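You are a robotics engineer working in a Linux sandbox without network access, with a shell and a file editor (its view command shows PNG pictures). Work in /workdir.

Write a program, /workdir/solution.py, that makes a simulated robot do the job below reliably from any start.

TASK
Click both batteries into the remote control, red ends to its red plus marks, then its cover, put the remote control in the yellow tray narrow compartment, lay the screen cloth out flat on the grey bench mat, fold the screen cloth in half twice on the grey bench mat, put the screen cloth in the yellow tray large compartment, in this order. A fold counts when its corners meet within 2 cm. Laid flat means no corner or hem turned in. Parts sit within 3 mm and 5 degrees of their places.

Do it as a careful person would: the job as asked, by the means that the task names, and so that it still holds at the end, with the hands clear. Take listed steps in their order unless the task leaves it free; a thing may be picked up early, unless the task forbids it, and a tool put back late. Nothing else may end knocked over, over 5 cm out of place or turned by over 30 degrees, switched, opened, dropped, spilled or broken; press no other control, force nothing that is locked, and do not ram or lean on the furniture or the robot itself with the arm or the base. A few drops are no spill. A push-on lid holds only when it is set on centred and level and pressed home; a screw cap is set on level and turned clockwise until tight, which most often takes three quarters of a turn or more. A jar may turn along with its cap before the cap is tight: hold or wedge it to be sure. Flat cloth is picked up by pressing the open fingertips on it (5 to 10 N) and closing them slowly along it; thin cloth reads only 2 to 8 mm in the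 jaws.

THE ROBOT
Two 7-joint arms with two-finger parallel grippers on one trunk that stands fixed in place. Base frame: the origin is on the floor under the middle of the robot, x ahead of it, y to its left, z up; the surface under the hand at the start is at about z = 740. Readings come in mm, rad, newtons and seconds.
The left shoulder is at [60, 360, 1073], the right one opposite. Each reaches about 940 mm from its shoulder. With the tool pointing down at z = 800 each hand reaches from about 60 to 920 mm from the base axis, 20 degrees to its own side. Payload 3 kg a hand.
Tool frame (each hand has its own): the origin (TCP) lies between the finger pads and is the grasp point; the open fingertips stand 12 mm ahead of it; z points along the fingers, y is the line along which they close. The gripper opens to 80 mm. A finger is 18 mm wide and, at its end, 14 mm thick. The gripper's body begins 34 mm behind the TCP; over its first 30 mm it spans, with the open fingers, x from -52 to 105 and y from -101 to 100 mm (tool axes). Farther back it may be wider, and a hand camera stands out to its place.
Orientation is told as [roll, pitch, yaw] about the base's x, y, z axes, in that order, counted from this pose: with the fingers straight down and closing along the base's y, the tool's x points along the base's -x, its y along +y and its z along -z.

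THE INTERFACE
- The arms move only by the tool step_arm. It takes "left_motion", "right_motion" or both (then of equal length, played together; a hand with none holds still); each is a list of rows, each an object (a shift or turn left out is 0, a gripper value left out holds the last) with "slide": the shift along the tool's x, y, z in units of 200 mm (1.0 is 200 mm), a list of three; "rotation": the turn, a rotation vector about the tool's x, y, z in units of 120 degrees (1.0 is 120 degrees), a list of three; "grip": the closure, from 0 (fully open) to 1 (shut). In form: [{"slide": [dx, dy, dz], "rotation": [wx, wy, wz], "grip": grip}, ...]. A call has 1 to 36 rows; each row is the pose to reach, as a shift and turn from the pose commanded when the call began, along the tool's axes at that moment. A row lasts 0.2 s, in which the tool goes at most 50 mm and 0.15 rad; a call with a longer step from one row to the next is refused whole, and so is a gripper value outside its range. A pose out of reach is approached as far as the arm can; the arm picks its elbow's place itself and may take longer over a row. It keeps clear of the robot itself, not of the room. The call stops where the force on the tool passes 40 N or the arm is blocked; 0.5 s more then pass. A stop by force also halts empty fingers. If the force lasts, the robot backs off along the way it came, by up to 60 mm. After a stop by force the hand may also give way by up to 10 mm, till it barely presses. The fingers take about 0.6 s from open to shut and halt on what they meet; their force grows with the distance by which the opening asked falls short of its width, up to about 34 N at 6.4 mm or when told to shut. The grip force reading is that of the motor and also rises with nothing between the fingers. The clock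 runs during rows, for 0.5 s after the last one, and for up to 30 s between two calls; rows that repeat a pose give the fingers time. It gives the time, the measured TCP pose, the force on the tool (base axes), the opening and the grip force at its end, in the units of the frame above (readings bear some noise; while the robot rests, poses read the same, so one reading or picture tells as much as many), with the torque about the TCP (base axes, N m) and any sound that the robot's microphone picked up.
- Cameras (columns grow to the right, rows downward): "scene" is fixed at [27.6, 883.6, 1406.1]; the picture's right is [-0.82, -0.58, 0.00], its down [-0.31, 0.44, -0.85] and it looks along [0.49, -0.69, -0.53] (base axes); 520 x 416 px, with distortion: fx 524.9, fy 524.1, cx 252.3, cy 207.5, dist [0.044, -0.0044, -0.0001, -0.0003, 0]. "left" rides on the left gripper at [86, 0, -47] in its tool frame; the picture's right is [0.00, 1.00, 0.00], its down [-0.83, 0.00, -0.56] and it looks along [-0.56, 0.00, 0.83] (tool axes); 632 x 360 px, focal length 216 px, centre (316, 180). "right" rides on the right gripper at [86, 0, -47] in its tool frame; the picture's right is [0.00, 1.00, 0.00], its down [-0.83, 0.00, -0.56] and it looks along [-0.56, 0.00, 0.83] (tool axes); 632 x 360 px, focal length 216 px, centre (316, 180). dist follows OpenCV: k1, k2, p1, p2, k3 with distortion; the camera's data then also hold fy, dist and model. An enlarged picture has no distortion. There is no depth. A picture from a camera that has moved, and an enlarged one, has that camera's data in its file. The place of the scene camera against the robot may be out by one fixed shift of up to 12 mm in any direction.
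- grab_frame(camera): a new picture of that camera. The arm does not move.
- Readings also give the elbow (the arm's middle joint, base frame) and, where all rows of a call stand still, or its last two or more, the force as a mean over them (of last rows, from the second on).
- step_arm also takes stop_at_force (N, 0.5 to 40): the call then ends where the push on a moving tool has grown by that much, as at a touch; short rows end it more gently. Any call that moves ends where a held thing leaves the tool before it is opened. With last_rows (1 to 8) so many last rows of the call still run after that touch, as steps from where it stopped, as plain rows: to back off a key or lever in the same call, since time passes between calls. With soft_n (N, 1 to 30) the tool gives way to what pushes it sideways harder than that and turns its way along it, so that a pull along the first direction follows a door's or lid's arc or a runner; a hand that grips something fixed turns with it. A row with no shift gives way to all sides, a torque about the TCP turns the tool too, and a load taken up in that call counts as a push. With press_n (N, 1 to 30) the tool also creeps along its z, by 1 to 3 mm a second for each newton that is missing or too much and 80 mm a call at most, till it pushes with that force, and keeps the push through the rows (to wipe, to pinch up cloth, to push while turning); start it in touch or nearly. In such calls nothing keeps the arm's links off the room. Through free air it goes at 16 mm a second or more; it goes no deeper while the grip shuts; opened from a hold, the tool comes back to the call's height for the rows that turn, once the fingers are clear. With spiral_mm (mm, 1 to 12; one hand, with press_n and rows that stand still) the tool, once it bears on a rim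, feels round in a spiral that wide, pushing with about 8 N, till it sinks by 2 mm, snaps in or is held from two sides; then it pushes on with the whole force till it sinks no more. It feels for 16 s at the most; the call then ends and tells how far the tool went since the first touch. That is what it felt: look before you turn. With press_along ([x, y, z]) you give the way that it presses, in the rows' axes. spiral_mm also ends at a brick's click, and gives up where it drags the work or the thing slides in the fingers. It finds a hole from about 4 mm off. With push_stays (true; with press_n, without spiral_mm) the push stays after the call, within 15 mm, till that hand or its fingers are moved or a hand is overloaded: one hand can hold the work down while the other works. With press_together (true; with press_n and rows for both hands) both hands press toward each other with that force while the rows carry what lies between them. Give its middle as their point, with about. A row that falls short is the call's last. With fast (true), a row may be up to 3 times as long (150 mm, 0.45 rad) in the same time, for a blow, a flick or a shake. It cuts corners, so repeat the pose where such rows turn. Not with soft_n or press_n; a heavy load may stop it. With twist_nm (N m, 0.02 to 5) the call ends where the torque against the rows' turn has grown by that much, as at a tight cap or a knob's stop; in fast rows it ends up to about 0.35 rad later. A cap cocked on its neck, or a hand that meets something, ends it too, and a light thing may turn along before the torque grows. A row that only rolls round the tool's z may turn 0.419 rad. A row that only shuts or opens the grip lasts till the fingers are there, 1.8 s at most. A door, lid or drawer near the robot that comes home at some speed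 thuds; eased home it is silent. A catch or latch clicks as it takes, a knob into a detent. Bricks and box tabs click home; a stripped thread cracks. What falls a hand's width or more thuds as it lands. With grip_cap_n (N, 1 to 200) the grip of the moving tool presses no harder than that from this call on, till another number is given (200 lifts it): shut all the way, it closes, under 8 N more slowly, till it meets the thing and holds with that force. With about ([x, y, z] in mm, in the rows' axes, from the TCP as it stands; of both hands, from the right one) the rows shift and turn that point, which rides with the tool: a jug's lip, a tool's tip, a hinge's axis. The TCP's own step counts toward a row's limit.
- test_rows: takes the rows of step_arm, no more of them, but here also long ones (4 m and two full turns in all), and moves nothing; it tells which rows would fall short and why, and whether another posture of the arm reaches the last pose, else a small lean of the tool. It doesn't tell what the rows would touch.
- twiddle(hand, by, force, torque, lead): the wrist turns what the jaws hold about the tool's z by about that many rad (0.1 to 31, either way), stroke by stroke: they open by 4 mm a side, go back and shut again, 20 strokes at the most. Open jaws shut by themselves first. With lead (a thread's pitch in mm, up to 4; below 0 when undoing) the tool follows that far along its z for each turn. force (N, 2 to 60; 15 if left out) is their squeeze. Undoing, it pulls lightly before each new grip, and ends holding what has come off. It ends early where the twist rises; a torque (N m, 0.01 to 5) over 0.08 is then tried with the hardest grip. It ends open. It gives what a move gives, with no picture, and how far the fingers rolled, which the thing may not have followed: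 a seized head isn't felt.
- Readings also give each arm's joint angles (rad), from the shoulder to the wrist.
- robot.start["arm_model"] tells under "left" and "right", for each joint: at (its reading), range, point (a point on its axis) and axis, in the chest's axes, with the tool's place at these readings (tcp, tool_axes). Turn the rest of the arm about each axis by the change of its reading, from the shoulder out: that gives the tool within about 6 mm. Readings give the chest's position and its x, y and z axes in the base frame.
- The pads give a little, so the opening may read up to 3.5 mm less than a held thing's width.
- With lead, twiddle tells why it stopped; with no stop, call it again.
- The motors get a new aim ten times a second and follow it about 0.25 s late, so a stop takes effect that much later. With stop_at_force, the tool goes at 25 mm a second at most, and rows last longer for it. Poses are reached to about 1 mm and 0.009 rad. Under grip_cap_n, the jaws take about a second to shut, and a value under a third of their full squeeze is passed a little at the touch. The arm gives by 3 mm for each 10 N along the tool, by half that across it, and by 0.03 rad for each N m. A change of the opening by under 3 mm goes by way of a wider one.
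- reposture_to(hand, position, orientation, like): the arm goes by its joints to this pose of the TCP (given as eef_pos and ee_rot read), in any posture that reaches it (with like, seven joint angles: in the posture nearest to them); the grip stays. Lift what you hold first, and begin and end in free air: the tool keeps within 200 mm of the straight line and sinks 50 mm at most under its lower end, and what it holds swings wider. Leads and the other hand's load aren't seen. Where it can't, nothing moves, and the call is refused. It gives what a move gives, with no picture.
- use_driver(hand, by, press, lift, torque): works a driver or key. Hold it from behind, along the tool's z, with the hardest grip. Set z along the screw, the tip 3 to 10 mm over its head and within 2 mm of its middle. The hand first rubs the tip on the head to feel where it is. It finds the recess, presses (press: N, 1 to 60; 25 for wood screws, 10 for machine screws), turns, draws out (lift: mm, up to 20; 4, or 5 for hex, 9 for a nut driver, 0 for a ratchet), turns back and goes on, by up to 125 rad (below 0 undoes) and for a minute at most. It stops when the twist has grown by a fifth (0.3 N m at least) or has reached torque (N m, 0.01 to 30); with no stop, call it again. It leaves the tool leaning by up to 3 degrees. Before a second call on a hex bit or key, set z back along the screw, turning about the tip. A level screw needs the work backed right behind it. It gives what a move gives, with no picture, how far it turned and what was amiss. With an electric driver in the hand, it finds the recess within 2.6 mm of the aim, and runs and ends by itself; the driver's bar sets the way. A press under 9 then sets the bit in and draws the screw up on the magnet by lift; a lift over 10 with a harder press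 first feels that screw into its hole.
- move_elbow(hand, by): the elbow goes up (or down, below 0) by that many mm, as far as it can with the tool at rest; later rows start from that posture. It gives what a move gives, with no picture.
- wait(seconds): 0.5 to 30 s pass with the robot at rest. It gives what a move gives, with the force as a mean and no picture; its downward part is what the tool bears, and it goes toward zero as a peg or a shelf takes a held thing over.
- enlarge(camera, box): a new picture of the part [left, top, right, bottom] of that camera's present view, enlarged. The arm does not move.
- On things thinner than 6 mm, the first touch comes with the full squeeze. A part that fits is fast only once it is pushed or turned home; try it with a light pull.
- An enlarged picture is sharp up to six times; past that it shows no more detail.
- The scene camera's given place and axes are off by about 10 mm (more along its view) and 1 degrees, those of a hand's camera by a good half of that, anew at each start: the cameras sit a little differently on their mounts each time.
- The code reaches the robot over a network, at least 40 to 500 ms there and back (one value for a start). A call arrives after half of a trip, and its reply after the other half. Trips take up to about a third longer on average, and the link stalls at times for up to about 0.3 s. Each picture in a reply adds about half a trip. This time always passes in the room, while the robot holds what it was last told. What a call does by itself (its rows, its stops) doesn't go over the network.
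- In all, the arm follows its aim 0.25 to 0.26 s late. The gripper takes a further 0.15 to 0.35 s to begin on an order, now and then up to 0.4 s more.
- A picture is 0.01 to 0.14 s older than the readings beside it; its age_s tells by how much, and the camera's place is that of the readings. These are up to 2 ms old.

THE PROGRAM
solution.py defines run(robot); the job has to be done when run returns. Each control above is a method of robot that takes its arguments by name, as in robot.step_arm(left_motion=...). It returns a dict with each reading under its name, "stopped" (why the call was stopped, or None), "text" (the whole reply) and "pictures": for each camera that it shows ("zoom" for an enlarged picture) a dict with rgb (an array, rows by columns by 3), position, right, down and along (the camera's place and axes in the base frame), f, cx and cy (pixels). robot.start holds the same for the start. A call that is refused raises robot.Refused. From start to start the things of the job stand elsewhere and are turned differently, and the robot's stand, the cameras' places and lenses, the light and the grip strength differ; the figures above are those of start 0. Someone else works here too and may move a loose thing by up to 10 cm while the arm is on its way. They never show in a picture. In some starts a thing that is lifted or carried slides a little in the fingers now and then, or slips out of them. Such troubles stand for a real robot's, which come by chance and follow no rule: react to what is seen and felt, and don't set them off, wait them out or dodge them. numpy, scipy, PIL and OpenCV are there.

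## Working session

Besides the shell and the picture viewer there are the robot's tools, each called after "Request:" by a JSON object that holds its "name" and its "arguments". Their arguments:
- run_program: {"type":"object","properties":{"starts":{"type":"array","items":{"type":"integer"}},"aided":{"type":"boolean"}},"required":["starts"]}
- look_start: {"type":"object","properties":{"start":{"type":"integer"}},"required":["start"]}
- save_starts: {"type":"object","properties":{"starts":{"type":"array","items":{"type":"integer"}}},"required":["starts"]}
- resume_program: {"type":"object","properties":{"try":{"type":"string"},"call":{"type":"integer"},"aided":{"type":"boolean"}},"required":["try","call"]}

Start 0 reads:
time_s: 0.0
left_eef_pos: [633.5, 149.2, 1050.9]
left_ee_rot: [0.0, 0.0, 0.0]
left_wrist_force: [-0.1, -0.4, -0.6]
left_moment: [-0.05, -0.03, -0.01]
left_opening: 80.0
left_grip_force: 0.1
left_joint angles: [0.29, 0.206, 0.068, 1.854, -0.016, 1.082, 0.363]
left_elbow: [199.3, 313.6, 1365.3]
right_eef_pos: [510.8, -314.3, 1068.4]
right_ee_rot: [0.0, 0.0, 0.0]
right_wrist_force: [0.7, -0.8, 0.2]
right_moment: [0.01, -0.01, 0.01]
right_opening: 79.9
right_grip_force: 0.2
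right_joint angles: [0.012, -0.279, 0.084, 2.382, 0.026, 1.038, 0.08]
right_elbow: [52.9, -352.9, 1399.1]
chest position: [-0.1, 0.0, 1073.2]
chest axes: [[1.0, 0.0, 0.0], [0.0, 1.0, 0.0], [0.0, 0.0, 1.0]]
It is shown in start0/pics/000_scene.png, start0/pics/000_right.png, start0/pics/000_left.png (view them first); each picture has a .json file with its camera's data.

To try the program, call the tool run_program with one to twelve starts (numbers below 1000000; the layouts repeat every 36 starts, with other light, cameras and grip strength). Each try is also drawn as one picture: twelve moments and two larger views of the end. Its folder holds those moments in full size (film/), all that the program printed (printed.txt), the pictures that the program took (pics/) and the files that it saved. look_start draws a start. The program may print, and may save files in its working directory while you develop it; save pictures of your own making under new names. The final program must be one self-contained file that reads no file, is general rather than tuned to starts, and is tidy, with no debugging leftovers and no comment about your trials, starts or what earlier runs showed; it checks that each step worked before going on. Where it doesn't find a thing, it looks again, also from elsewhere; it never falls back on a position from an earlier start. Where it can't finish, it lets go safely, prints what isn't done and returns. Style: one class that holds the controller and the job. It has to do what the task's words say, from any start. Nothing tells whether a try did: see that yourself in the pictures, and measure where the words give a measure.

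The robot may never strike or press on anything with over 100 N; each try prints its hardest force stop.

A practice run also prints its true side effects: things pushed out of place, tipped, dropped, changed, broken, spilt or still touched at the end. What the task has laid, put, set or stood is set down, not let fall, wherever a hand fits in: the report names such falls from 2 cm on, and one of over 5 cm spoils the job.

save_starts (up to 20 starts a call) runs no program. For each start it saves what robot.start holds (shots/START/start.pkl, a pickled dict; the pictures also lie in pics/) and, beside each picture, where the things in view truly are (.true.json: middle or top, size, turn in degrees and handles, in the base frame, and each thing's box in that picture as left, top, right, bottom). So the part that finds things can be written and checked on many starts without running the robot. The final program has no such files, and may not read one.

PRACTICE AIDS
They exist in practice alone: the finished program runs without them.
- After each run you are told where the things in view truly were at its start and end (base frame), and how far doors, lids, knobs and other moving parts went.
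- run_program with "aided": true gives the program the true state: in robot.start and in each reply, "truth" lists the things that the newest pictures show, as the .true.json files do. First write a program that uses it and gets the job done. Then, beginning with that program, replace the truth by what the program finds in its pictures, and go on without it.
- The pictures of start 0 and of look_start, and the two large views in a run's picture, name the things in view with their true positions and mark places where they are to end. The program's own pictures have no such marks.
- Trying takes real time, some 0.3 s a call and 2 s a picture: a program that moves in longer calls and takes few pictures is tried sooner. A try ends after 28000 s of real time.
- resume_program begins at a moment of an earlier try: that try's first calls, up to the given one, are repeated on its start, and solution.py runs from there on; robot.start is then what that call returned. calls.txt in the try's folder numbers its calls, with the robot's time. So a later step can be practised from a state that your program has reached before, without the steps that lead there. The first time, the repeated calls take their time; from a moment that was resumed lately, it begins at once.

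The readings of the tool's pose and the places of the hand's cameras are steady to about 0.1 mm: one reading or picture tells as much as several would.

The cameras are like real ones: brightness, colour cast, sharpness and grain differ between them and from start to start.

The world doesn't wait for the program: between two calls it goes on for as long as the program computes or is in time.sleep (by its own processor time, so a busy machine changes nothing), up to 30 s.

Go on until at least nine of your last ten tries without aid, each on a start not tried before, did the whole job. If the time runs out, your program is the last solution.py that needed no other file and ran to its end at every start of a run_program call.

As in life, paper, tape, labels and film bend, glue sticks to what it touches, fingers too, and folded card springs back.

```bash
cd /workdir && ls -laR . | head -50 && nproc && free -g && python3 --version && python3 -c "import cv2, scipy, numpy; print(cv2.__version__, scipy.__version__, numpy.__version__)"
```

```text
.:
total 16
drwxr-xr-x  4 agent agent 4096 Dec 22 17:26 .
drwxr-xr-x 22 root  root  4096 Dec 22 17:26 ..
drwxr-xr-x  2 agent agent 4096 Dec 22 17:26 pics
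drwxr-xr-x  3 agent agent 4096 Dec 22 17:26 start0

./pics:
total 8
drwxr-xr-x 2 agent agent 4096 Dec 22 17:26 .
drwxr-xr-x 4 agent agent 4096 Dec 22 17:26 ..

./start0:
total 12
drwxr-xr-x 3 agent agent 4096 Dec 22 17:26 .
drwxr-xr-x 4 agent agent 4096 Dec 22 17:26 ..
drwxr-xr-x 2 agent agent 4096 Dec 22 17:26 pics

./start0/pics:
total 840
drwxr-xr-x 2 agent agent   4096 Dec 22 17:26 .
drwxr-xr-x 3 agent agent   4096 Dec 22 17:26 ..
-rw-r--r-- 1 agent agent    190 Jan  1  1970 000_left.json
-rw-r--r-- 1 agent agent 249188 Jan  1  1970 000_left.png
-rw-r--r-- 1 agent agent    194 Jan  1  1970 000_right.json
-rw-r--r-- 1 agent agent 282777 Jan  1  1970 000_right.png
-rw-r--r-- 1 agent agent    273 Jan  1  1970 000_scene.json
-rw-r--r-- 1 agent agent 299646 Jan  1  1970 000_scene.png
2
               total        used        free      shared  buff/cache   available
Mem:               3           0           3           0           0           3
Swap:              0           0           0
Python 3.13.15
4.12.0 1.16.1 2.3.5
```

View /workdir/start0/pics/000_scene.png

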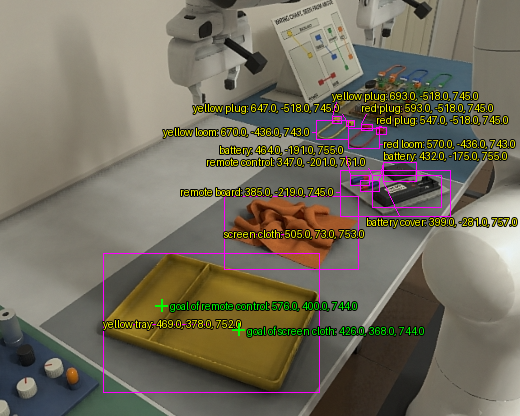

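View /workdir/start0/pics/000_right.png

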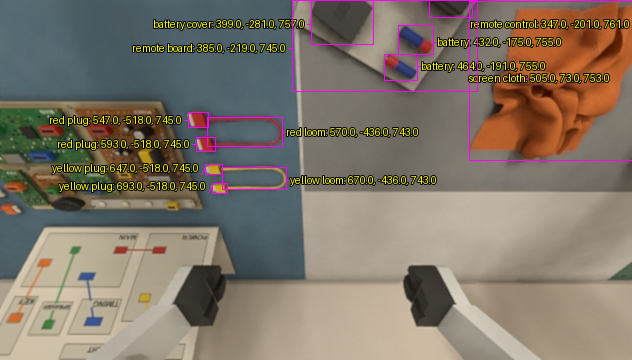

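View /workdir/start0/pics/000_left.png

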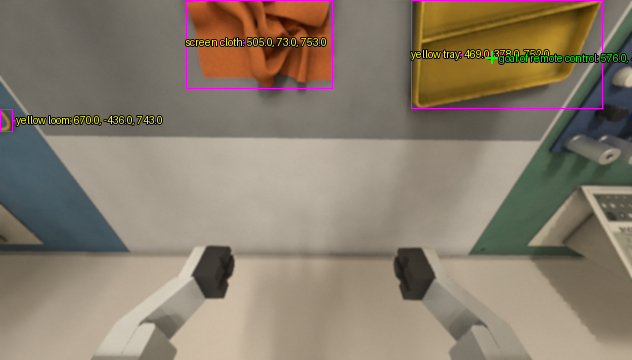

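Request:
{"name": "save_starts", "arguments": {"starts": [0,1,2,3,4,5,6,7,8,9,10,11]}}

```text
shots/0: start.pkl, pics/000_scene.true.json, pics/000_right.true.json, pics/000_left.true.json
shots/1: start.pkl, pics/000_scene.true.json, pics/000_right.true.json, pics/000_left.true.json
shots/2: start.pkl, pics/000_scene.true.json, pics/000_right.true.json, pics/000_left.true.json
shots/3: start.pkl, pics/000_scene.true.json, pics/000_right.true.json, pics/000_left.true.json
shots/4: start.pkl, pics/000_scene.true.json, pics/000_right.true.json, pics/000_left.true.json
shots/5: start.pkl, pics/000_scene.true.json, pics/000_right.true.json, pics/000_left.true.json
shots/6: start.pkl, pics/000_scene.true.json, pics/000_right.true.json, pics/000_left.true.json
shots/7: start.pkl, pics/000_scene.true.json, pics/000_right.true.json, pics/000_left.true.json
shots/8: start.pkl, pics/000_scene.true.json, pics/000_right.true.json, pics/000_left.true.json
shots/9: start.pkl, pics/000_scene.true.json, pics/000_right.true.json, pics/000_left.true.json
shots/10: start.pkl, pics/000_scene.true.json, pics/000_right.true.json, pics/000_left.true.json
shots/11: start.pkl, pics/000_scene.true.json, pics/000_right.true.json, pics/000_left.true.json
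```

```bash
cd /workdir && cat start0/pics/*.json; ls -R . | head -100
```

```text
{"position": [547.3, 149.8, 1098.6], "right": [0.0004, 1.0, 0.0014], "down": [0.8271, -0.0011, 0.562], "along": [0.562, 0.001, -0.8271], "f": 215.9, "cx": 316.0, "cy": 180.0, "age_s": 0.041}{"position": [425.5, -314.4, 1114.6], "right": [0.0004, 1.0, 0.0016], "down": [0.8275, -0.0012, 0.5614], "along": [0.5614, 0.0012, -0.8275], "f": 215.9, "cx": 316.0, "cy": 180.0, "age_s": 0.045}{"position": [27.6, 883.6, 1406.1], "right": [-0.8158, -0.5783, 0.0], "down": [-0.3087, 0.4355, -0.8456], "along": [0.489, -0.6898, -0.5339], "f": 524.9, "cx": 252.3, "cy": 207.5, "fy": 524.1, "dist": [0.044, -0.0044, -0.0001, -0.0003, 0], "model": "radial", "age_s": 0.06}.:
pics
shots
start0

./pics:

./shots:
0
1
10
11
2
3
4
5
6
7
8
9

./shots/0:
pics
start.pkl

./shots/0/pics:
000_left.json
000_left.png
000_left.true.json
000_right.json
000_right.png
000_right.true.json
000_scene.json
000_scene.png
000_scene.true.json

./shots/1:
pics
start.pkl

./shots/1/pics:
000_left.json
000_left.png
000_left.true.json
000_right.json
000_right.png
000_right.true.json
000_scene.json
000_scene.png
000_scene.true.json

./shots/10:
pics
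start.pkl

./shots/10/pics:
000_left.json
000_left.png
000_left.true.json
000_right.json
000_right.png
000_right.true.json
000_scene.json
000_scene.png
000_scene.true.json

./shots/11:
pics
start.pkl

./shots/11/pics:
000_left.json
000_left.png
000_left.true.json
000_right.json
000_right.png
000_right.true.json
000_scene.json
000_scene.png
000_scene.true.json

./shots/2:
pics
start.pkl

./shots/2/pics:
000_left.json
000_left.png
000_left.true.json
000_right.json
000_right.png
000_right.true.json
000_scene.json
000_scene.png
000_scene.true.json

./shots/3:
pics
start.pkl
```

```bash
cd /workdir && cat shots/0/pics/000_scene.true.json; echo; python3 -c "
import pickle
d=pickle.load(open('shots/0/start.pkl','rb'))
for k,v in d.items():
    if k=='pictures':
        for c,p in v.items(): print(c,{a:(b if a!='rgb' else b.shape) for a,b in p.items()})
    else: print(k,':',v)
"
```

```text
{"time_s": 0.0, "things": [{"name": "remote control", "centre": [347.0, -201.0, 761.0], "size": [175.0, 46.0, 27.0], "yaw": 64.0, "tilt": 0, "foot_top_z": [748.0, 775.0], "box": [372, 175, 441, 207]}, {"name": "battery", "centre": [432.0, -175.0, 755.0], "size": [50.0, 14.0, 14.0], "yaw": 64.0, "tilt": 6, "foot_top_z": [747.0, 763.0], "box": [360, 180, 379, 191]}, {"name": "battery", "centre": [464.0, -191.0, 755.0], "size": [50.0, 14.0, 14.0], "yaw": -116.0, "tilt": 6, "foot_top_z": [747.0, 763.0], "box": [350, 175, 369, 185]}, {"name": "battery cover", "centre": [399.0, -281.0, 757.0], "size": [65.0, 46.0, 18.0], "yaw": 58.0, "tilt": 0, "foot_top_z": [748.0, 766.0], "box": [383, 162, 416, 181]}, {"name": "yellow tray narrow compartment", "top": [576.0, 400.0, 744.0], "size": [206.0, 82.0], "yaw": -78.0}, {"name": "screen cloth", "centre": [505.0, 73.0, 753.0], "corners": [[606.0, 174.0,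 743.0], [389.0, 161.0, 742.0], [396.0, -41.0, 741.0], [606.0, -24.0, 741.0]], "top_z": 788.0, "own_corners": [[396.0, -41.0, 741.0], [606.0, -24.0, 741.0], [606.0, 174.0, 743.0], [389.0, 161.0, 742.0]], "lies_open": 0.43, "box": [224, 196, 358, 269]}, {"name": "grey bench mat", "top": [480.0, 111.0, 740.0], "size": [448.0, 899.0], "yaw": 0.0}, {"name": "yellow tray large compartment", "top": [426.0, 368.0, 744.0], "size": [206.0, 212.0], "yaw": -78.0}, {"name": "red loom", "centre": [570.0, -436.0, 743.0], "corners": [[587.0, -384.0, 742.0], [553.0, -384.0, 742.0], [547.0, -503.0, 745.0], [593.0, -503.0, 745.0]], "top_z": 745.0, "box": [348, 128, 379, 148]}, {"name": "remote board", "centre": [385.0, -219.0, 745.0], "size": [156.0, 210.0, 10.0], "yaw": -26.0, "tilt": 0, "foot_top_z": [740.0, 750.0], "box": [340, 170, 450, 216]}, {"name": "yellow loom", "centre": [670.0, -436.0, 743.0], "corners": [[687.0, -384.0, 742.0], [653.0, -384.0, 742.0], [647.0, -503.0, 745.0], [693.0, -503.0, 745.0]], "top_z": 745.0, "box": [316, 120, 348, 139]}, {"name": "red plug", "centre": [547.0, -518.0, 745.0], "size": [10.0, 24.0, 27.0], "yaw": -85.0, "tilt": 90, "foot_top_z": [740.0, 750.0], "box": [376, 127, 386, 134]}, {"name": "red plug", "centre": [593.0, -518.0, 745.0], "size": [10.0, 24.0, 27.0], "yaw": -95.0, "tilt": 90, "foot_top_z": [740.0, 750.0], "box": [361, 124, 372, 130]}, {"name": "yellow plug", "centre": [647.0, -518.0, 745.0], "size": [10.0, 18.0, 27.0], "yaw": -76.0, "tilt": 90, "foot_top_z": [740.0, 750.0], "box": [346, 120, 354, 126]}, {"name": "yellow tray", "centre": [469.0, 378.0, 752.0], "size": [215.0, 310.0, 25.0], "yaw": -78.0, "tilt": 0, "foot_top_z": [740.0, 765.0], "box": [103, 253, 319, 392]}, {"name": "yellow plug", "centre": [693.0, -518.0, 745.0], "size":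 [10.0, 18.0, 27.0], "yaw": -109.0, "tilt": 90, "foot_top_z": [740.0, 750.0], "box": [332, 116, 341, 123]}]}
stopped : None
text : time_s: 0.0
left_eef_pos: [633.5, 149.2, 1050.9]
left_ee_rot: [0.0, 0.0, 0.0]
left_wrist_force: [-0.1, -0.4, -0.6]
left_moment: [-0.05, -0.03, -0.01]
left_opening: 80.0
left_grip_force: 0.1
left_joint angles: [0.29, 0.206, 0.068, 1.854, -0.016, 1.082, 0.363]
left_elbow: [199.3, 313.6, 1365.3]
right_eef_pos: [510.8, -314.3, 1068.4]
right_ee_rot: [0.0, 0.0, 0.0]
right_wrist_force: [0.7, -0.8, 0.2]
right_moment: [0.01, -0.01, 0.01]
right_opening: 79.9
right_grip_force: 0.2
right_joint angles: [0.012, -0.279, 0.084, 2.382, 0.026, 1.038, 0.08]
right_elbow: [52.9, -352.9, 1399.1]
chest position: [-0.1, 0.0, 1073.2]
chest axes: [[1.0, 0.0, 0.0], [0.0, 1.0, 0.0], [0.0, 0.0, 1.0]]
time_s : 0.0
left_eef_pos : [633.5, 149.2, 1050.9]
left_ee_rot : [0.0, 0.0, 0.0]
left_wrist_force : [-0.1, -0.4, -0.6]
left_moment : [-0.05, -0.03, -0.01]
left_opening : 80.0
left_grip_force : 0.1
left_joint angles : [0.29, 0.206, 0.068, 1.854, -0.016, 1.082, 0.363]
left_elbow : [199.3, 313.6, 1365.3]
right_eef_pos : [510.8, -314.3, 1068.4]
right_ee_rot : [0.0, 0.0, 0.0]
right_wrist_force : [0.7, -0.8, 0.2]
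right_moment : [0.01, -0.01, 0.01]
right_opening : 79.9
right_grip_force : 0.2
right_joint angles : [0.012, -0.279, 0.084, 2.382, 0.026, 1.038, 0.08]
right_elbow : [52.9, -352.9, 1399.1]
chest position : [-0.1, 0.0, 1073.2]
chest axes : [[1.0, 0.0, 0.0], [0.0, 1.0, 0.0], [0.0, 0.0, 1.0]]
scene {'position': array([  27.6,  883.6, 1406.1]), 'right': array([-0.8158, -0.5783,  0.    ]), 'down': array([-0.3087,  0.4355, -0.8456]), 'along': array([ 0.489 , -0.6898, -0.5339]), 'f': 524.9, 'cx': 252.3, 'cy': 207.5, 'fy': 524.1, 'dist': array([ 0.044 , -0.0044, -0.0001, -0.0003,  0.    ]), 'model': 'radial', 'age_s': 0.06, 'rgb': (416, 520, 3)}
right {'position': array([ 425.5, -314.4, 1114.6]), 'right': array([4.0e-04, 1.0e+00, 1.6e-03]), 'down': array([ 0.8275, -0.0012,  0.5614]), 'along': array([ 0.5614,  0.0012, -0.8275]), 'f': 215.9, 'cx': 316.0, 'cy': 180.0, 'age_s': 0.045, 'rgb': (360, 632, 3)}
left {'position': array([ 547.3,  149.8, 1098.6]), 'right': array([4.0e-04, 1.0e+00, 1.4e-03]), 'down': array([ 0.8271, -0.0011,  0.562 ]), 'along': array([ 0.562 ,  0.001 , -0.8271]), 'f': 215.9, 'cx': 316.0, 'cy': 180.0, 'age_s': 0.041, 'rgb': (360, 632, 3)}
arm_model : {'left': {'at': [0.2892, 0.20612, 0.06772, 1.85424, -0.01571, 1.08158, 0.36285], 'range': [[-2.86234, 2.86234], [-1.72788, 1.72788], [-2.86234, 2.86234], [0.10472, 3.03687], [-2.86234, 2.86234], [-0.57596, 3.12414], [-3.64774, 2.07694]], 'point': [[60.0, 360.0, 0.0], [60.0, 360.0, 0.0], [122.0, 341.6, 309.3], [197.6, 313.2, 292.5], [551.2, 180.4, 184.9], [551.2, 180.4, 184.9], [633.5, 149.1, 77.9]], 'axis': [[0.0, 0.0, -1.0], [0.2852, 0.9585, 0.0], [-0.1962, 0.0584, -0.9788], [0.348, 0.9374, -0.0138], [-0.8253, 0.3133, 0.4698], [0.3549, 0.9349, 0.0], [-0.0001, 0.0, 1.0]], 'slides': [False, False, False, False, False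, False, False], 'tcp': [633.5, 149.1, -22.1], 'tool_axes': [[-1.0, 0.0, -0.0001], [0.0, 1.0, 0.0], [0.0001, 0.0, -1.0]]}, 'right': {'at': [0.01257, -0.27943, 0.0843, 2.38237, 0.02688, 1.03812, 0.07976], 'range': [[-2.86234, 2.86234], [-1.72788, 1.72788], [-2.86234, 2.86234], [0.10472, 3.03687], [-2.86234, 2.86234], [-0.57596, 3.12414], [-3.64774, 2.07694]], 'point': [[60.0, -360.0, 0.0], [60.0, -360.0, 0.0], [-27.1, -361.1, 303.7], [51.8, -353.2, 326.4], [423.1, -321.2, 202.4], [423.1, -321.2, 202.4], [510.8, -314.2, 95.4]], 'axis': [[0.0, 0.0, 1.0], [-0.0125, 0.9999, 0.0], [-0.2758, -0.0034, 0.9612], [-0.0934, 0.9954, -0.0232], [0.8586, 0.0687, -0.508], [-0.0798, 0.9968, -0.0001], [-0.0001, -0.0001, -1.0]], 'slides': [False, False, False, False, False, False, False], 'tcp': [510.8, -314.2, -4.6], 'tool_axes': [[-1.0, 0.0, 0.0001], [0.0, 1.0, -0.0001], [-0.0001, -0.0001, -1.0]]}}
```

Request:
{"name": "save_starts", "arguments": {"starts": [12,13,14,15,16,17,18,19,20,21,22,23]}}

```text
shots/12: start.pkl, pics/000_scene.true.json, pics/000_right.true.json, pics/000_left.true.json
shots/13: start.pkl, pics/000_scene.true.json, pics/000_right.true.json, pics/000_left.true.json
shots/14: start.pkl, pics/000_scene.true.json, pics/000_right.true.json, pics/000_left.true.json
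shots/15: start.pkl, pics/000_scene.true.json, pics/000_right.true.json, pics/000_left.true.json
shots/16: start.pkl, pics/000_scene.true.json, pics/000_right.true.json, pics/000_left.true.json
shots/17: start.pkl, pics/000_scene.true.json, pics/000_right.true.json, pics/000_left.true.json
shots/18: start.pkl, pics/000_scene.true.json, pics/000_right.true.json, pics/000_left.true.json
shots/19: start.pkl, pics/000_scene.true.json, pics/000_right.true.json, pics/000_left.true.json
shots/20: start.pkl, pics/000_scene.true.json, pics/000_right.true.json, pics/000_left.true.json
shots/21: start.pkl, pics/000_scene.true.json, pics/000_right.true.json, pics/000_left.true.json
shots/22: start.pkl, pics/000_scene.true.json, pics/000_right.true.json, pics/000_left.true.json
shots/23: start.pkl, pics/000_scene.true.json, pics/000_right.true.json, pics/000_left.true.json
```

Request:
{"name": "save_starts", "arguments": {"starts": [24,25,26,27,28,29,30,31,32,33,34,35]}}

```text
shots/24: start.pkl, pics/000_scene.true.json, pics/000_right.true.json, pics/000_left.true.json
shots/25: start.pkl, pics/000_scene.true.json, pics/000_right.true.json, pics/000_left.true.json
shots/26: start.pkl, pics/000_scene.true.json, pics/000_right.true.json, pics/000_left.true.json
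shots/27: start.pkl, pics/000_scene.true.json, pics/000_right.true.json, pics/000_left.true.json
shots/28: start.pkl, pics/000_scene.true.json, pics/000_right.true.json, pics/000_left.true.json
shots/29: start.pkl, pics/000_scene.true.json, pics/000_right.true.json, pics/000_left.true.json
shots/30: start.pkl, pics/000_scene.true.json, pics/000_right.true.json, pics/000_left.true.json
shots/31: start.pkl, pics/000_scene.true.json, pics/000_right.true.json, pics/000_left.true.json
shots/32: start.pkl, pics/000_scene.true.json, pics/000_right.true.json, pics/000_left.true.json
shots/33: start.pkl, pics/000_scene.true.json, pics/000_right.true.json, pics/000_left.true.json
shots/34: start.pkl, pics/000_scene.true.json, pics/000_right.true.json, pics/000_left.true.json
shots/35: start.pkl, pics/000_scene.true.json, pics/000_right.true.json, pics/000_left.true.json
```

```bash
cd /workdir && mkdir -p dev v && cat > dev/sheet.py <<'E'
import pickle, json, numpy as np, cv2
for k in range(3):
    ims=[]
    for s in range(12*k,12*k+12):
        d=pickle.load(open(f'shots/{s}/start.pkl','rb'))
        im=d['pictures']['scene']['rgb'][:,:,::-1].copy()
        im=cv2.resize(im,(520,416))
        cv2.putText(im,str(s),(5,25),0,0.9,(0,255,255),2)
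        ims.append(im)
    cv2.imwrite(f'v/sheet{k}.png',np.vstack([np.hstack(ims[i*4:i*4+4]) for i in range(3)]))
for s in range(36):
    th={}
    for c in ['scene','left','right']:
        for t in json.load(open(f'shots/{s}/pics/000_{c}.true.json'))['things']:
            th[(t['name'],tuple(t.get('centre',t.get('top'))))]=t
    o=f'{s}: '
    for (n,c),t in th.items():
        if n in('remote control','battery','battery cover','screen cloth','grey bench mat','remote board','yellow tray','yellow tray narrow compartment'):
            o+=f"{n.split()[-1]} {[int(x) for x in c]} {t.get('yaw','')} {[int(x) for x in t.get('size',[])]}{t.get('lies_open','')} | "
    print(o)
E
python3 dev/sheet.py
```

```text
0: control [347, -201, 761] 64.0 [175, 46, 27] | battery [432, -175, 755] 64.0 [50, 14, 14] | battery [464, -191, 755] -116.0 [50, 14, 14] | cover [399, -281, 757] 58.0 [65, 46, 18] | compartment [576, 400, 744] -78.0 [206, 82] | cloth [505, 73, 753]  []0.43 | mat [480, 111, 740] 0.0 [448, 899] | board [385, -219, 745] -26.0 [156, 210, 10] | tray [469, 378, 752] -78.0 [215, 310, 25] | 
1: control [379, -177, 761] 98.0 [175, 46, 27] | battery [436, -110, 755] 98.0 [50, 14, 14] | battery [471, -105, 755] -82.0 [50, 14, 14] | cover [467, -216, 757] 92.0 [65, 46, 18] | compartment [601, 412, 744] -79.0 [206, 82] | cloth [427, 127, 753]  []0.43 | mat [480, 111, 740] 0.0 [448, 899] | board [421, -172, 745] 8.0 [156, 210, 10] | tray [494, 392, 752] -79.0 [215, 310, 25] | 
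2: control [400, -142, 761] 94.0 [175, 46, 27] | battery [461, -78, 755] 94.0 [50, 14, 14] | battery [497, -76, 755] -86.0 [50, 14, 14] | cover [485, -187, 757] 88.0 [65, 46, 18] | compartment [612, 410, 744] -67.0 [206, 82] | cloth [517, 98, 753]  []0.43 | mat [480, 111, 740] 0.0 [448, 899] | board [442, -139, 745] 4.0 [156, 210, 10] | tray [512, 368, 752] -67.0 [215, 310, 25] | 
3: control [483, -230, 761] -173.0 [175, 46, 27] | battery [416, -173, 755] -173.0 [50, 14, 14] | battery [412, -137, 755] 7.0 [50, 14, 14] | cover [523, -142, 757] -179.0 [65, 46, 18] | compartment [622, 398, 744] -90.0 [206, 82] | cloth [527, 87, 753]  []0.43 | mat [480, 111, 740] 0.0 [448, 899] | board [478, -188, 745] 97.0 [156, 210, 10] | tray [513, 398, 752] -90.0 [215, 310, 25] | 
4: control [530, -159, 761] -171.0 [175, 46, 27] | battery [461, -104, 755] -171.0 [50, 14, 14] | battery [455, -69, 755] 9.0 [50, 14, 14] | cover [567, -70, 757] -177.0 [65, 46, 18] | compartment [600, 368, 744] -86.0 [206, 82] | cloth [520, 115, 753]  []0.43 | mat [480, 111, 740] 0.0 [448, 899] | board [524, -117, 745] 99.0 [156, 210, 10] | tray [491, 361, 752] -86.0 [215, 310, 25] | 
5: control [451, -130, 761] 53.0 [175, 46, 27] | battery [539, -121, 755] 53.0 [50, 14, 14] | battery [568, -143, 755] -127.0 [50, 14, 14] | cover [486, -219, 757] 47.0 [65, 46, 18] | compartment [602, 335, 744] -116.0 [206, 82] | cloth [438, 112, 753]  []0.43 | mat [480, 111, 740] 0.0 [448, 899] | board [485, -155, 745] -37.0 [156, 210, 10] | tray [504, 383, 752] -116.0 [215, 310, 25] | 
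6: control [396, -265, 761] 91.0 [175, 46, 27] | battery [460, -205, 755] 91.0 [50, 14, 14] | battery [496, -204, 755] -89.0 [50, 14, 14] | cover [478, -315, 757] 85.0 [65, 46, 18] | compartment [565, 399, 744] -105.0 [206, 82] | cloth [483, 176, 753]  []0.43 | mat [480, 160, 740] 0.0 [448, 899] | board [438, -265, 745] 1.0 [156, 210, 10] | tray [460, 428, 752] -105.0 [215, 310, 25] | 
7: control [591, -170, 761] -130.0 [175, 46, 27] | battery [503, -175, 755] -130.0 [50, 14, 14] | battery [475, -152, 755] 50.0 [50, 14, 14] | cover [560, -79, 757] -136.0 [65, 46, 18] | compartment [719, 390, 744] -90.0 [206, 82] | cloth [534, 93, 753]  []0.42 | mat [530, 60, 740] 0.0 [448, 899] | board [559, -143, 745] 140.0 [156, 210, 10] | tray [610, 391, 752] -90.0 [215, 310, 25] | 
8: control [516, -209, 761] -55.0 [175, 46, 27] | battery [497, -295, 755] -55.0 [50, 14, 14] | battery [468, -316, 755] 125.0 [50, 14, 14] | cover [420, -215, 757] -61.0 [65, 46, 18] | compartment [603, 381, 744] -78.0 [206, 82] | cloth [472, 66, 753]  []0.42 | mat [480, 111, 740] 0.0 [448, 899] | board [481, -233, 745] -145.0 [156, 210, 10] | tray [497, 358, 752] -78.0 [215, 310, 25] | 
9: control [352, -166, 761] 126.0 [175, 46, 27] | battery [370, -79, 755] 126.0 [50, 14, 14] | battery [399, -58, 755] -54.0 [50, 14, 14] | cover [448, -158, 757] 120.0 [65, 46, 18] | compartment [571, 355, 744] -94.0 [206, 82] | cloth [531, 130, 753]  []0.43 | mat [480, 111, 740] 0.0 [448, 899] | board [386, -141, 745] 36.0 [156, 210, 10] | tray [462, 362, 752] -94.0 [215, 310, 25] | 
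10: control [417, -171, 761] 88.0 [175, 46, 27] | battery [484, -113, 755] 88.0 [50, 14, 14] | battery [520, -115, 755] -92.0 [50, 14, 14] | cover [498, -224, 757] 82.0 [65, 46, 18] | compartment [585, 414, 744] -78.0 [206, 82] | cloth [558, 126, 753]  []0.43 | mat [480, 111, 740] 0.0 [448, 899] | board [459, -173, 745] -2.0 [156, 210, 10] | tray [479, 391, 752] -78.0 [215, 310, 25] | 
11: control [374, -143, 761] -8.0 [175, 46, 27] | battery [425, -215, 755] -8.0 [50, 14, 14] | battery [420, -250, 755] 172.0 [50, 14, 14] | cover [313, -217, 757] -14.0 [65, 46, 18] | compartment [600, 436, 744] -86.0 [206, 82] | cloth [495, 66, 753]  []0.43 | mat [480, 111, 740] 0.0 [448, 899] | board [368, -184, 745] -98.0 [156, 210, 10] | tray [491, 428, 752] -86.0 [215, 310, 25] | 
12: control [404, -131, 761] 117.0 [175, 46, 27] | battery [434, -48, 755] 117.0 [50, 14, 14] | battery [466, -32, 755] -63.0 [50, 14, 14] | cover [499, -138, 757] 111.0 [65, 46, 18] | compartment [586, 401, 744] -81.0 [206, 82] | cloth [434, 109, 753]  []0.43 | mat [480, 111, 740] 0.0 [448, 899] | board [441, -112, 745] 27.0 [156, 210, 10] | tray [478, 384, 752] -81.0 [215, 310, 25] | 
13: control [470, -135, 761] 68.0 [175, 46, 27] | battery [552, -103, 755] 68.0 [50, 14, 14] | battery [586, -117, 755] -112.0 [50, 14, 14] | cover [528, -212, 757] 62.0 [65, 46, 18] | compartment [614, 436, 744] -83.0 [206, 82] | cloth [511, 128, 753]  []0.43 | mat [480, 111, 740] 0.0 [448, 899] | board [509, -151, 745] -22.0 [156, 210, 10] | tray [506, 423, 752] -83.0 [215, 310, 25] | 
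14: control [488, -207, 761] -71.0 [175, 46, 27] | battery [446, -285, 755] -71.0 [50, 14, 14] | battery [412, -297, 755] 109.0 [50, 14, 14] | cover [394, -187, 757] -77.0 [65, 46, 18] | compartment [689, 351, 744] -82.0 [206, 82] | cloth [472, 54, 753]  []0.43 | mat [530, 60, 740] 0.0 [448, 899] | tray [581, 335, 752] -82.0 [215, 310, 25] | board [448, -221, 745] -161.0 [156, 210, 10] | 
15: control [445, -248, 761] -178.0 [175, 46, 27] | battery [383, -185, 755] -178.0 [50, 14, 14] | battery [382, -149, 755] 2.0 [50, 14, 14] | cover [493, -164, 757] 176.0 [65, 46, 18] | compartment [654, 346, 744] -68.0 [206, 82] | cloth [456, 35, 753]  []0.43 | mat [480, 60, 740] 0.0 [448, 899] | board [444, -206, 745] 92.0 [156, 210, 10] | tray [554, 304, 752] -68.0 [215, 310, 25] | 
16: control [453, -298, 761] -89.0 [175, 46, 27] | battery [389, -359, 755] -89.0 [50, 14, 14] | battery [353, -360, 755] 91.0 [50, 14, 14] | cover [370, -249, 757] -95.0 [65, 46, 18] | compartment [642, 380, 744] -102.0 [206, 82] | cloth [537, 122, 753]  []0.43 | mat [480, 111, 740] 0.0 [448, 899] | board [411, -299, 745] -179.0 [156, 210, 10] | 
17: control [503, -124, 761] 12.0 [175, 46, 27] | battery [576, -175, 755] 12.0 [50, 14, 14] | battery [583, -210, 755] -168.0 [50, 14, 14] | cover [471, -214, 757] 6.0 [65, 46, 18] | compartment [573, 455, 744] -108.0 [206, 82] | cloth [520, 158, 753]  []0.43 | mat [480, 210, 740] 0.0 [448, 899] | tray [469, 488, 752] -108.0 [215, 310, 25] | board [512, -165, 745] -78.0 [156, 210, 10] | 
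18: control [487, -90, 762] 73.0 [175, 46, 27] | battery [577, -45, 755] 70.0 [50, 14, 14] | battery [611, -58, 755] -110.0 [50, 14, 14] | cover [555, -155, 757] 64.0 [65, 46, 18] | compartment [693, 364, 744] -96.0 [206, 82] | cloth [608, 92, 754]  []0.43 | mat [530, 111, 740] 0.0 [448, 899] | tray [584, 375, 752] -96.0 [215, 310, 25] | board [535, -94, 745] -20.0 [156, 210, 10] | 
19: control [487, -283, 761] 162.0 [175, 46, 27] | battery [451, -203, 755] 162.0 [50, 14, 14] | battery [462, -169, 755] -18.0 [50, 14, 14] | cover [560, -221, 757] 156.0 [65, 46, 18] | compartment [640, 424, 744] -73.0 [206, 82] | cloth [456, 85, 753]  []0.43 | mat [480, 111, 740] 0.0 [448, 899] | board [500, -243, 745] 72.0 [156, 210, 10] | tray [536, 391, 752] -73.0 [215, 310, 25] | 
20: control [413, -119, 772] 43.0 [175, 46, 27] | battery [494, -134, 755] 32.0 [50, 14, 14] | battery [513, -164, 755] -148.0 [50, 14, 14] | cover [410, -207, 757] 26.0 [65, 46, 18] | compartment [611, 450, 744] -71.0 [206, 82] | cloth [447, 41, 753]  []0.42 | mat [480, 111, 740] 0.0 [448, 899] | tray [508, 414, 752] -71.0 [215, 310, 25] | board [431, -146, 746] -58.0 [156, 210, 10] | 
21: control [400, -198, 761] -81.0 [175, 46, 27] | battery [346, -267, 755] -81.0 [50, 14, 14] | battery [310, -273, 755] 99.0 [50, 14, 14] | cover [311, -161, 757] -87.0 [65, 46, 18] | compartment [678, 393, 744] -87.0 [206, 82] | cloth [434, 139, 753]  []0.43 | mat [480, 111, 740] 0.0 [448, 899] | tray [569, 387, 752] -87.0 [215, 310, 25] | board [359, -204, 745] -171.0 [156, 210, 10] | 
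22: control [511, 41, 762] -18.0 [175, 46, 27] | battery [547, -39, 755] -19.0 [50, 14, 14] | battery [535, -73, 755] 161.0 [50, 14, 14] | cover [437, -20, 757] -25.0 [65, 46, 18] | compartment [581, 542, 744] -76.0 [206, 82] | cloth [487, 172, 754]  []0.44 | mat [480, 210, 740] 0.0 [448, 899] | board [497, 2, 745] -109.0 [156, 210, 10] | tray [475, 515, 752] -76.0 [215, 310, 25] | 
23: control [421, -209, 762] 83.0 [175, 46, 27] | battery [492, -157, 756] 83.0 [50, 14, 14] | battery [528, -161, 756] -97.0 [50, 14, 14] | cover [496, -268, 757] 77.0 [65, 46, 18] | compartment [645, 284, 744] -101.0 [206, 82] | cloth [464, -16, 753]  []0.42 | mat [480, 10, 740] 0.0 [448, 899] | board [463, -214, 746] -7.0 [156, 210, 10] | tray [538, 304, 752] -101.0 [215, 310, 25] | 
24: control [476, -255, 761] -164.0 [175, 46, 27] | battery [400, -210, 755] -164.0 [50, 14, 14] | battery [390, -175, 755] 16.0 [50, 14, 14] | cover [501, -162, 757] -170.0 [65, 46, 18] | compartment [651, 422, 744] -82.0 [206, 82] | cloth [471, 96, 753]  []0.43 | mat [480, 111, 740] 0.0 [448, 899] | board [464, -215, 745] 106.0 [156, 210, 10] | tray [544, 406, 752] -82.0 [215, 310, 25] | 
25: control [434, -270, 761] 153.0 [175, 46, 27] | battery [410, -185, 755] 153.0 [50, 14, 14] | battery [426, -153, 755] -27.0 [50, 14, 14] | cover [516, -219, 757] 147.0 [65, 46, 18] | compartment [562, 429, 744] -83.0 [206, 82] | cloth [503, 58, 753]  []0.43 | mat [480, 111, 740] 0.0 [448, 899] | board [453, -232, 745] 63.0 [156, 210, 10] | tray [454, 415, 752] -83.0 [215, 310, 25] | 
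26: control [403, -274, 761] 165.0 [175, 46, 27] | battery [361, -196, 755] 165.0 [50, 14, 14] | battery [370, -161, 755] -15.0 [50, 14, 14] | cover [472, -207, 757] 159.0 [65, 46, 18] | compartment [625, 367, 744] -77.0 [206, 82] | cloth [517, 19, 753]  []0.42 | mat [480, 60, 740] 0.0 [448, 899] | board [413, -233, 745] 75.0 [156, 210, 10] | tray [519, 343, 752] -77.0 [215, 310, 25] | 
27: control [380, -349, 761] 174.0 [175, 46, 27] | battery [327, -279, 755] 174.0 [50, 14, 14] | battery [331, -243, 755] -6.0 [50, 14, 14] | cover [439, -273, 757] 168.0 [65, 46, 18] | compartment [678, 380, 744] -88.0 [206, 82] | cloth [538, 107, 753]  []0.42 | mat [480, 111, 740] 0.0 [448, 899] | board [384, -308, 745] 84.0 [156, 210, 10] | tray [569, 376, 752] -88.0 [215, 310, 25] | 
28: control [489, -60, 761] -172.0 [175, 46, 27] | battery [421, -4, 755] -172.0 [50, 14, 14] | battery [416, 31, 755] 8.0 [50, 14, 14] | cover [527, 28, 757] -178.0 [65, 46, 18] | compartment [660, 464, 744] -92.0 [206, 82] | cloth [514, 204, 753]  []0.43 | mat [480, 210, 740] 0.0 [448, 899] | board [483, -18, 745] 98.0 [156, 210, 10] | tray [551, 468, 752] -92.0 [215, 310, 25] | 
29: control [361, -239, 761] 128.0 [175, 46, 27] | battery [375, -152, 755] 128.0 [50, 14, 14] | battery [404, -130, 755] -52.0 [50, 14, 14] | cover [456, -228, 757] 122.0 [65, 46, 18] | compartment [602, 441, 744] -64.0 [206, 82] | cloth [529, 158, 753]  []0.43 | mat [480, 111, 740] 0.0 [448, 899] | board [394, -213, 745] 38.0 [156, 210, 10] | tray [503, 394, 752] -64.0 [215, 310, 25] | 
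30: control [476, -199, 761] 73.0 [175, 46, 27] | battery [555, -160, 755] 73.0 [50, 14, 14] | battery [589, -170, 755] -107.0 [50, 14, 14] | cover [540, -270, 757] 67.0 [65, 46, 18] | compartment [655, 330, 744] -100.0 [206, 82] | cloth [530, 100, 753]  []0.43 | mat [480, 111, 740] 0.0 [448, 899] | board [516, -211, 745] -17.0 [156, 210, 10] | tray [548, 348, 752] -100.0 [215, 310, 25] | 
31: control [446, -407, 761] -122.0 [175, 46, 27] | battery [360, -424, 755] -122.0 [50, 14, 14] | battery [329, -404, 755] 58.0 [50, 14, 14] | cover [404, -321, 757] -128.0 [65, 46, 18] | compartment [628, 348, 744] -70.0 [206, 82] | cloth [531, -23, 753]  []0.44 | mat [480, 10, 740] 0.0 [448, 899] | board [411, -385, 745] 148.0 [156, 210, 10] | tray [526, 310, 752] -70.0 [215, 310, 25] | 
32: control [479, -205, 761] 154.0 [175, 46, 27] | battery [454, -121, 755] 154.0 [50, 14, 14] | battery [470, -88, 755] -26.0 [50, 14, 14] | cover [560, -154, 757] 148.0 [65, 46, 18] | compartment [563, 417, 744] -84.0 [206, 82] | cloth [544, 92, 753]  []0.43 | mat [480, 111, 740] 0.0 [448, 899] | board [498, -167, 745] 64.0 [156, 210, 10] | tray [455, 406, 752] -84.0 [215, 310, 25] | 
33: control [435, -72, 763] 58.0 [175, 46, 27] | battery [510, -51, 755] 56.0 [50, 14, 14] | battery [540, -71, 755] -124.0 [50, 14, 14] | cover [465, -153, 757] 51.0 [65, 46, 18] | compartment [660, 404, 744] -72.0 [206, 82] | cloth [521, 71, 753]  []0.44 | mat [480, 111, 740] 0.0 [448, 899] | board [458, -89, 745] -33.0 [156, 210, 10] | tray [556, 370, 752] -72.0 [215, 310, 25] | 
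34: control [482, -149, 761] -95.0 [175, 46, 27] | battery [413, -203, 755] -95.0 [50, 14, 14] | battery [377, -200, 755] 85.0 [50, 14, 14] | cover [404, -92, 757] -101.0 [65, 46, 18] | compartment [651, 341, 744] -104.0 [206, 82] | cloth [485, 124, 753]  []0.43 | mat [480, 111, 740] 0.0 [448, 899] | tray [545, 368, 752] -104.0 [215, 310, 25] | board [440, -145, 745] 175.0 [156, 210, 10] | 
35: control [456, -308, 761] -165.0 [175, 46, 27] | battery [381, -260, 755] -165.0 [50, 14, 14] | battery [372, -225, 755] 15.0 [50, 14, 14] | cover [483, -216, 757] -171.0 [65, 46, 18] | compartment [591, 453, 744] -87.0 [206, 82] | cloth [539, 72, 753]  []0.43 | mat [480, 111, 740] 0.0 [448, 899] | board [445, -267, 745] 105.0 [156, 210, 10] | 
```

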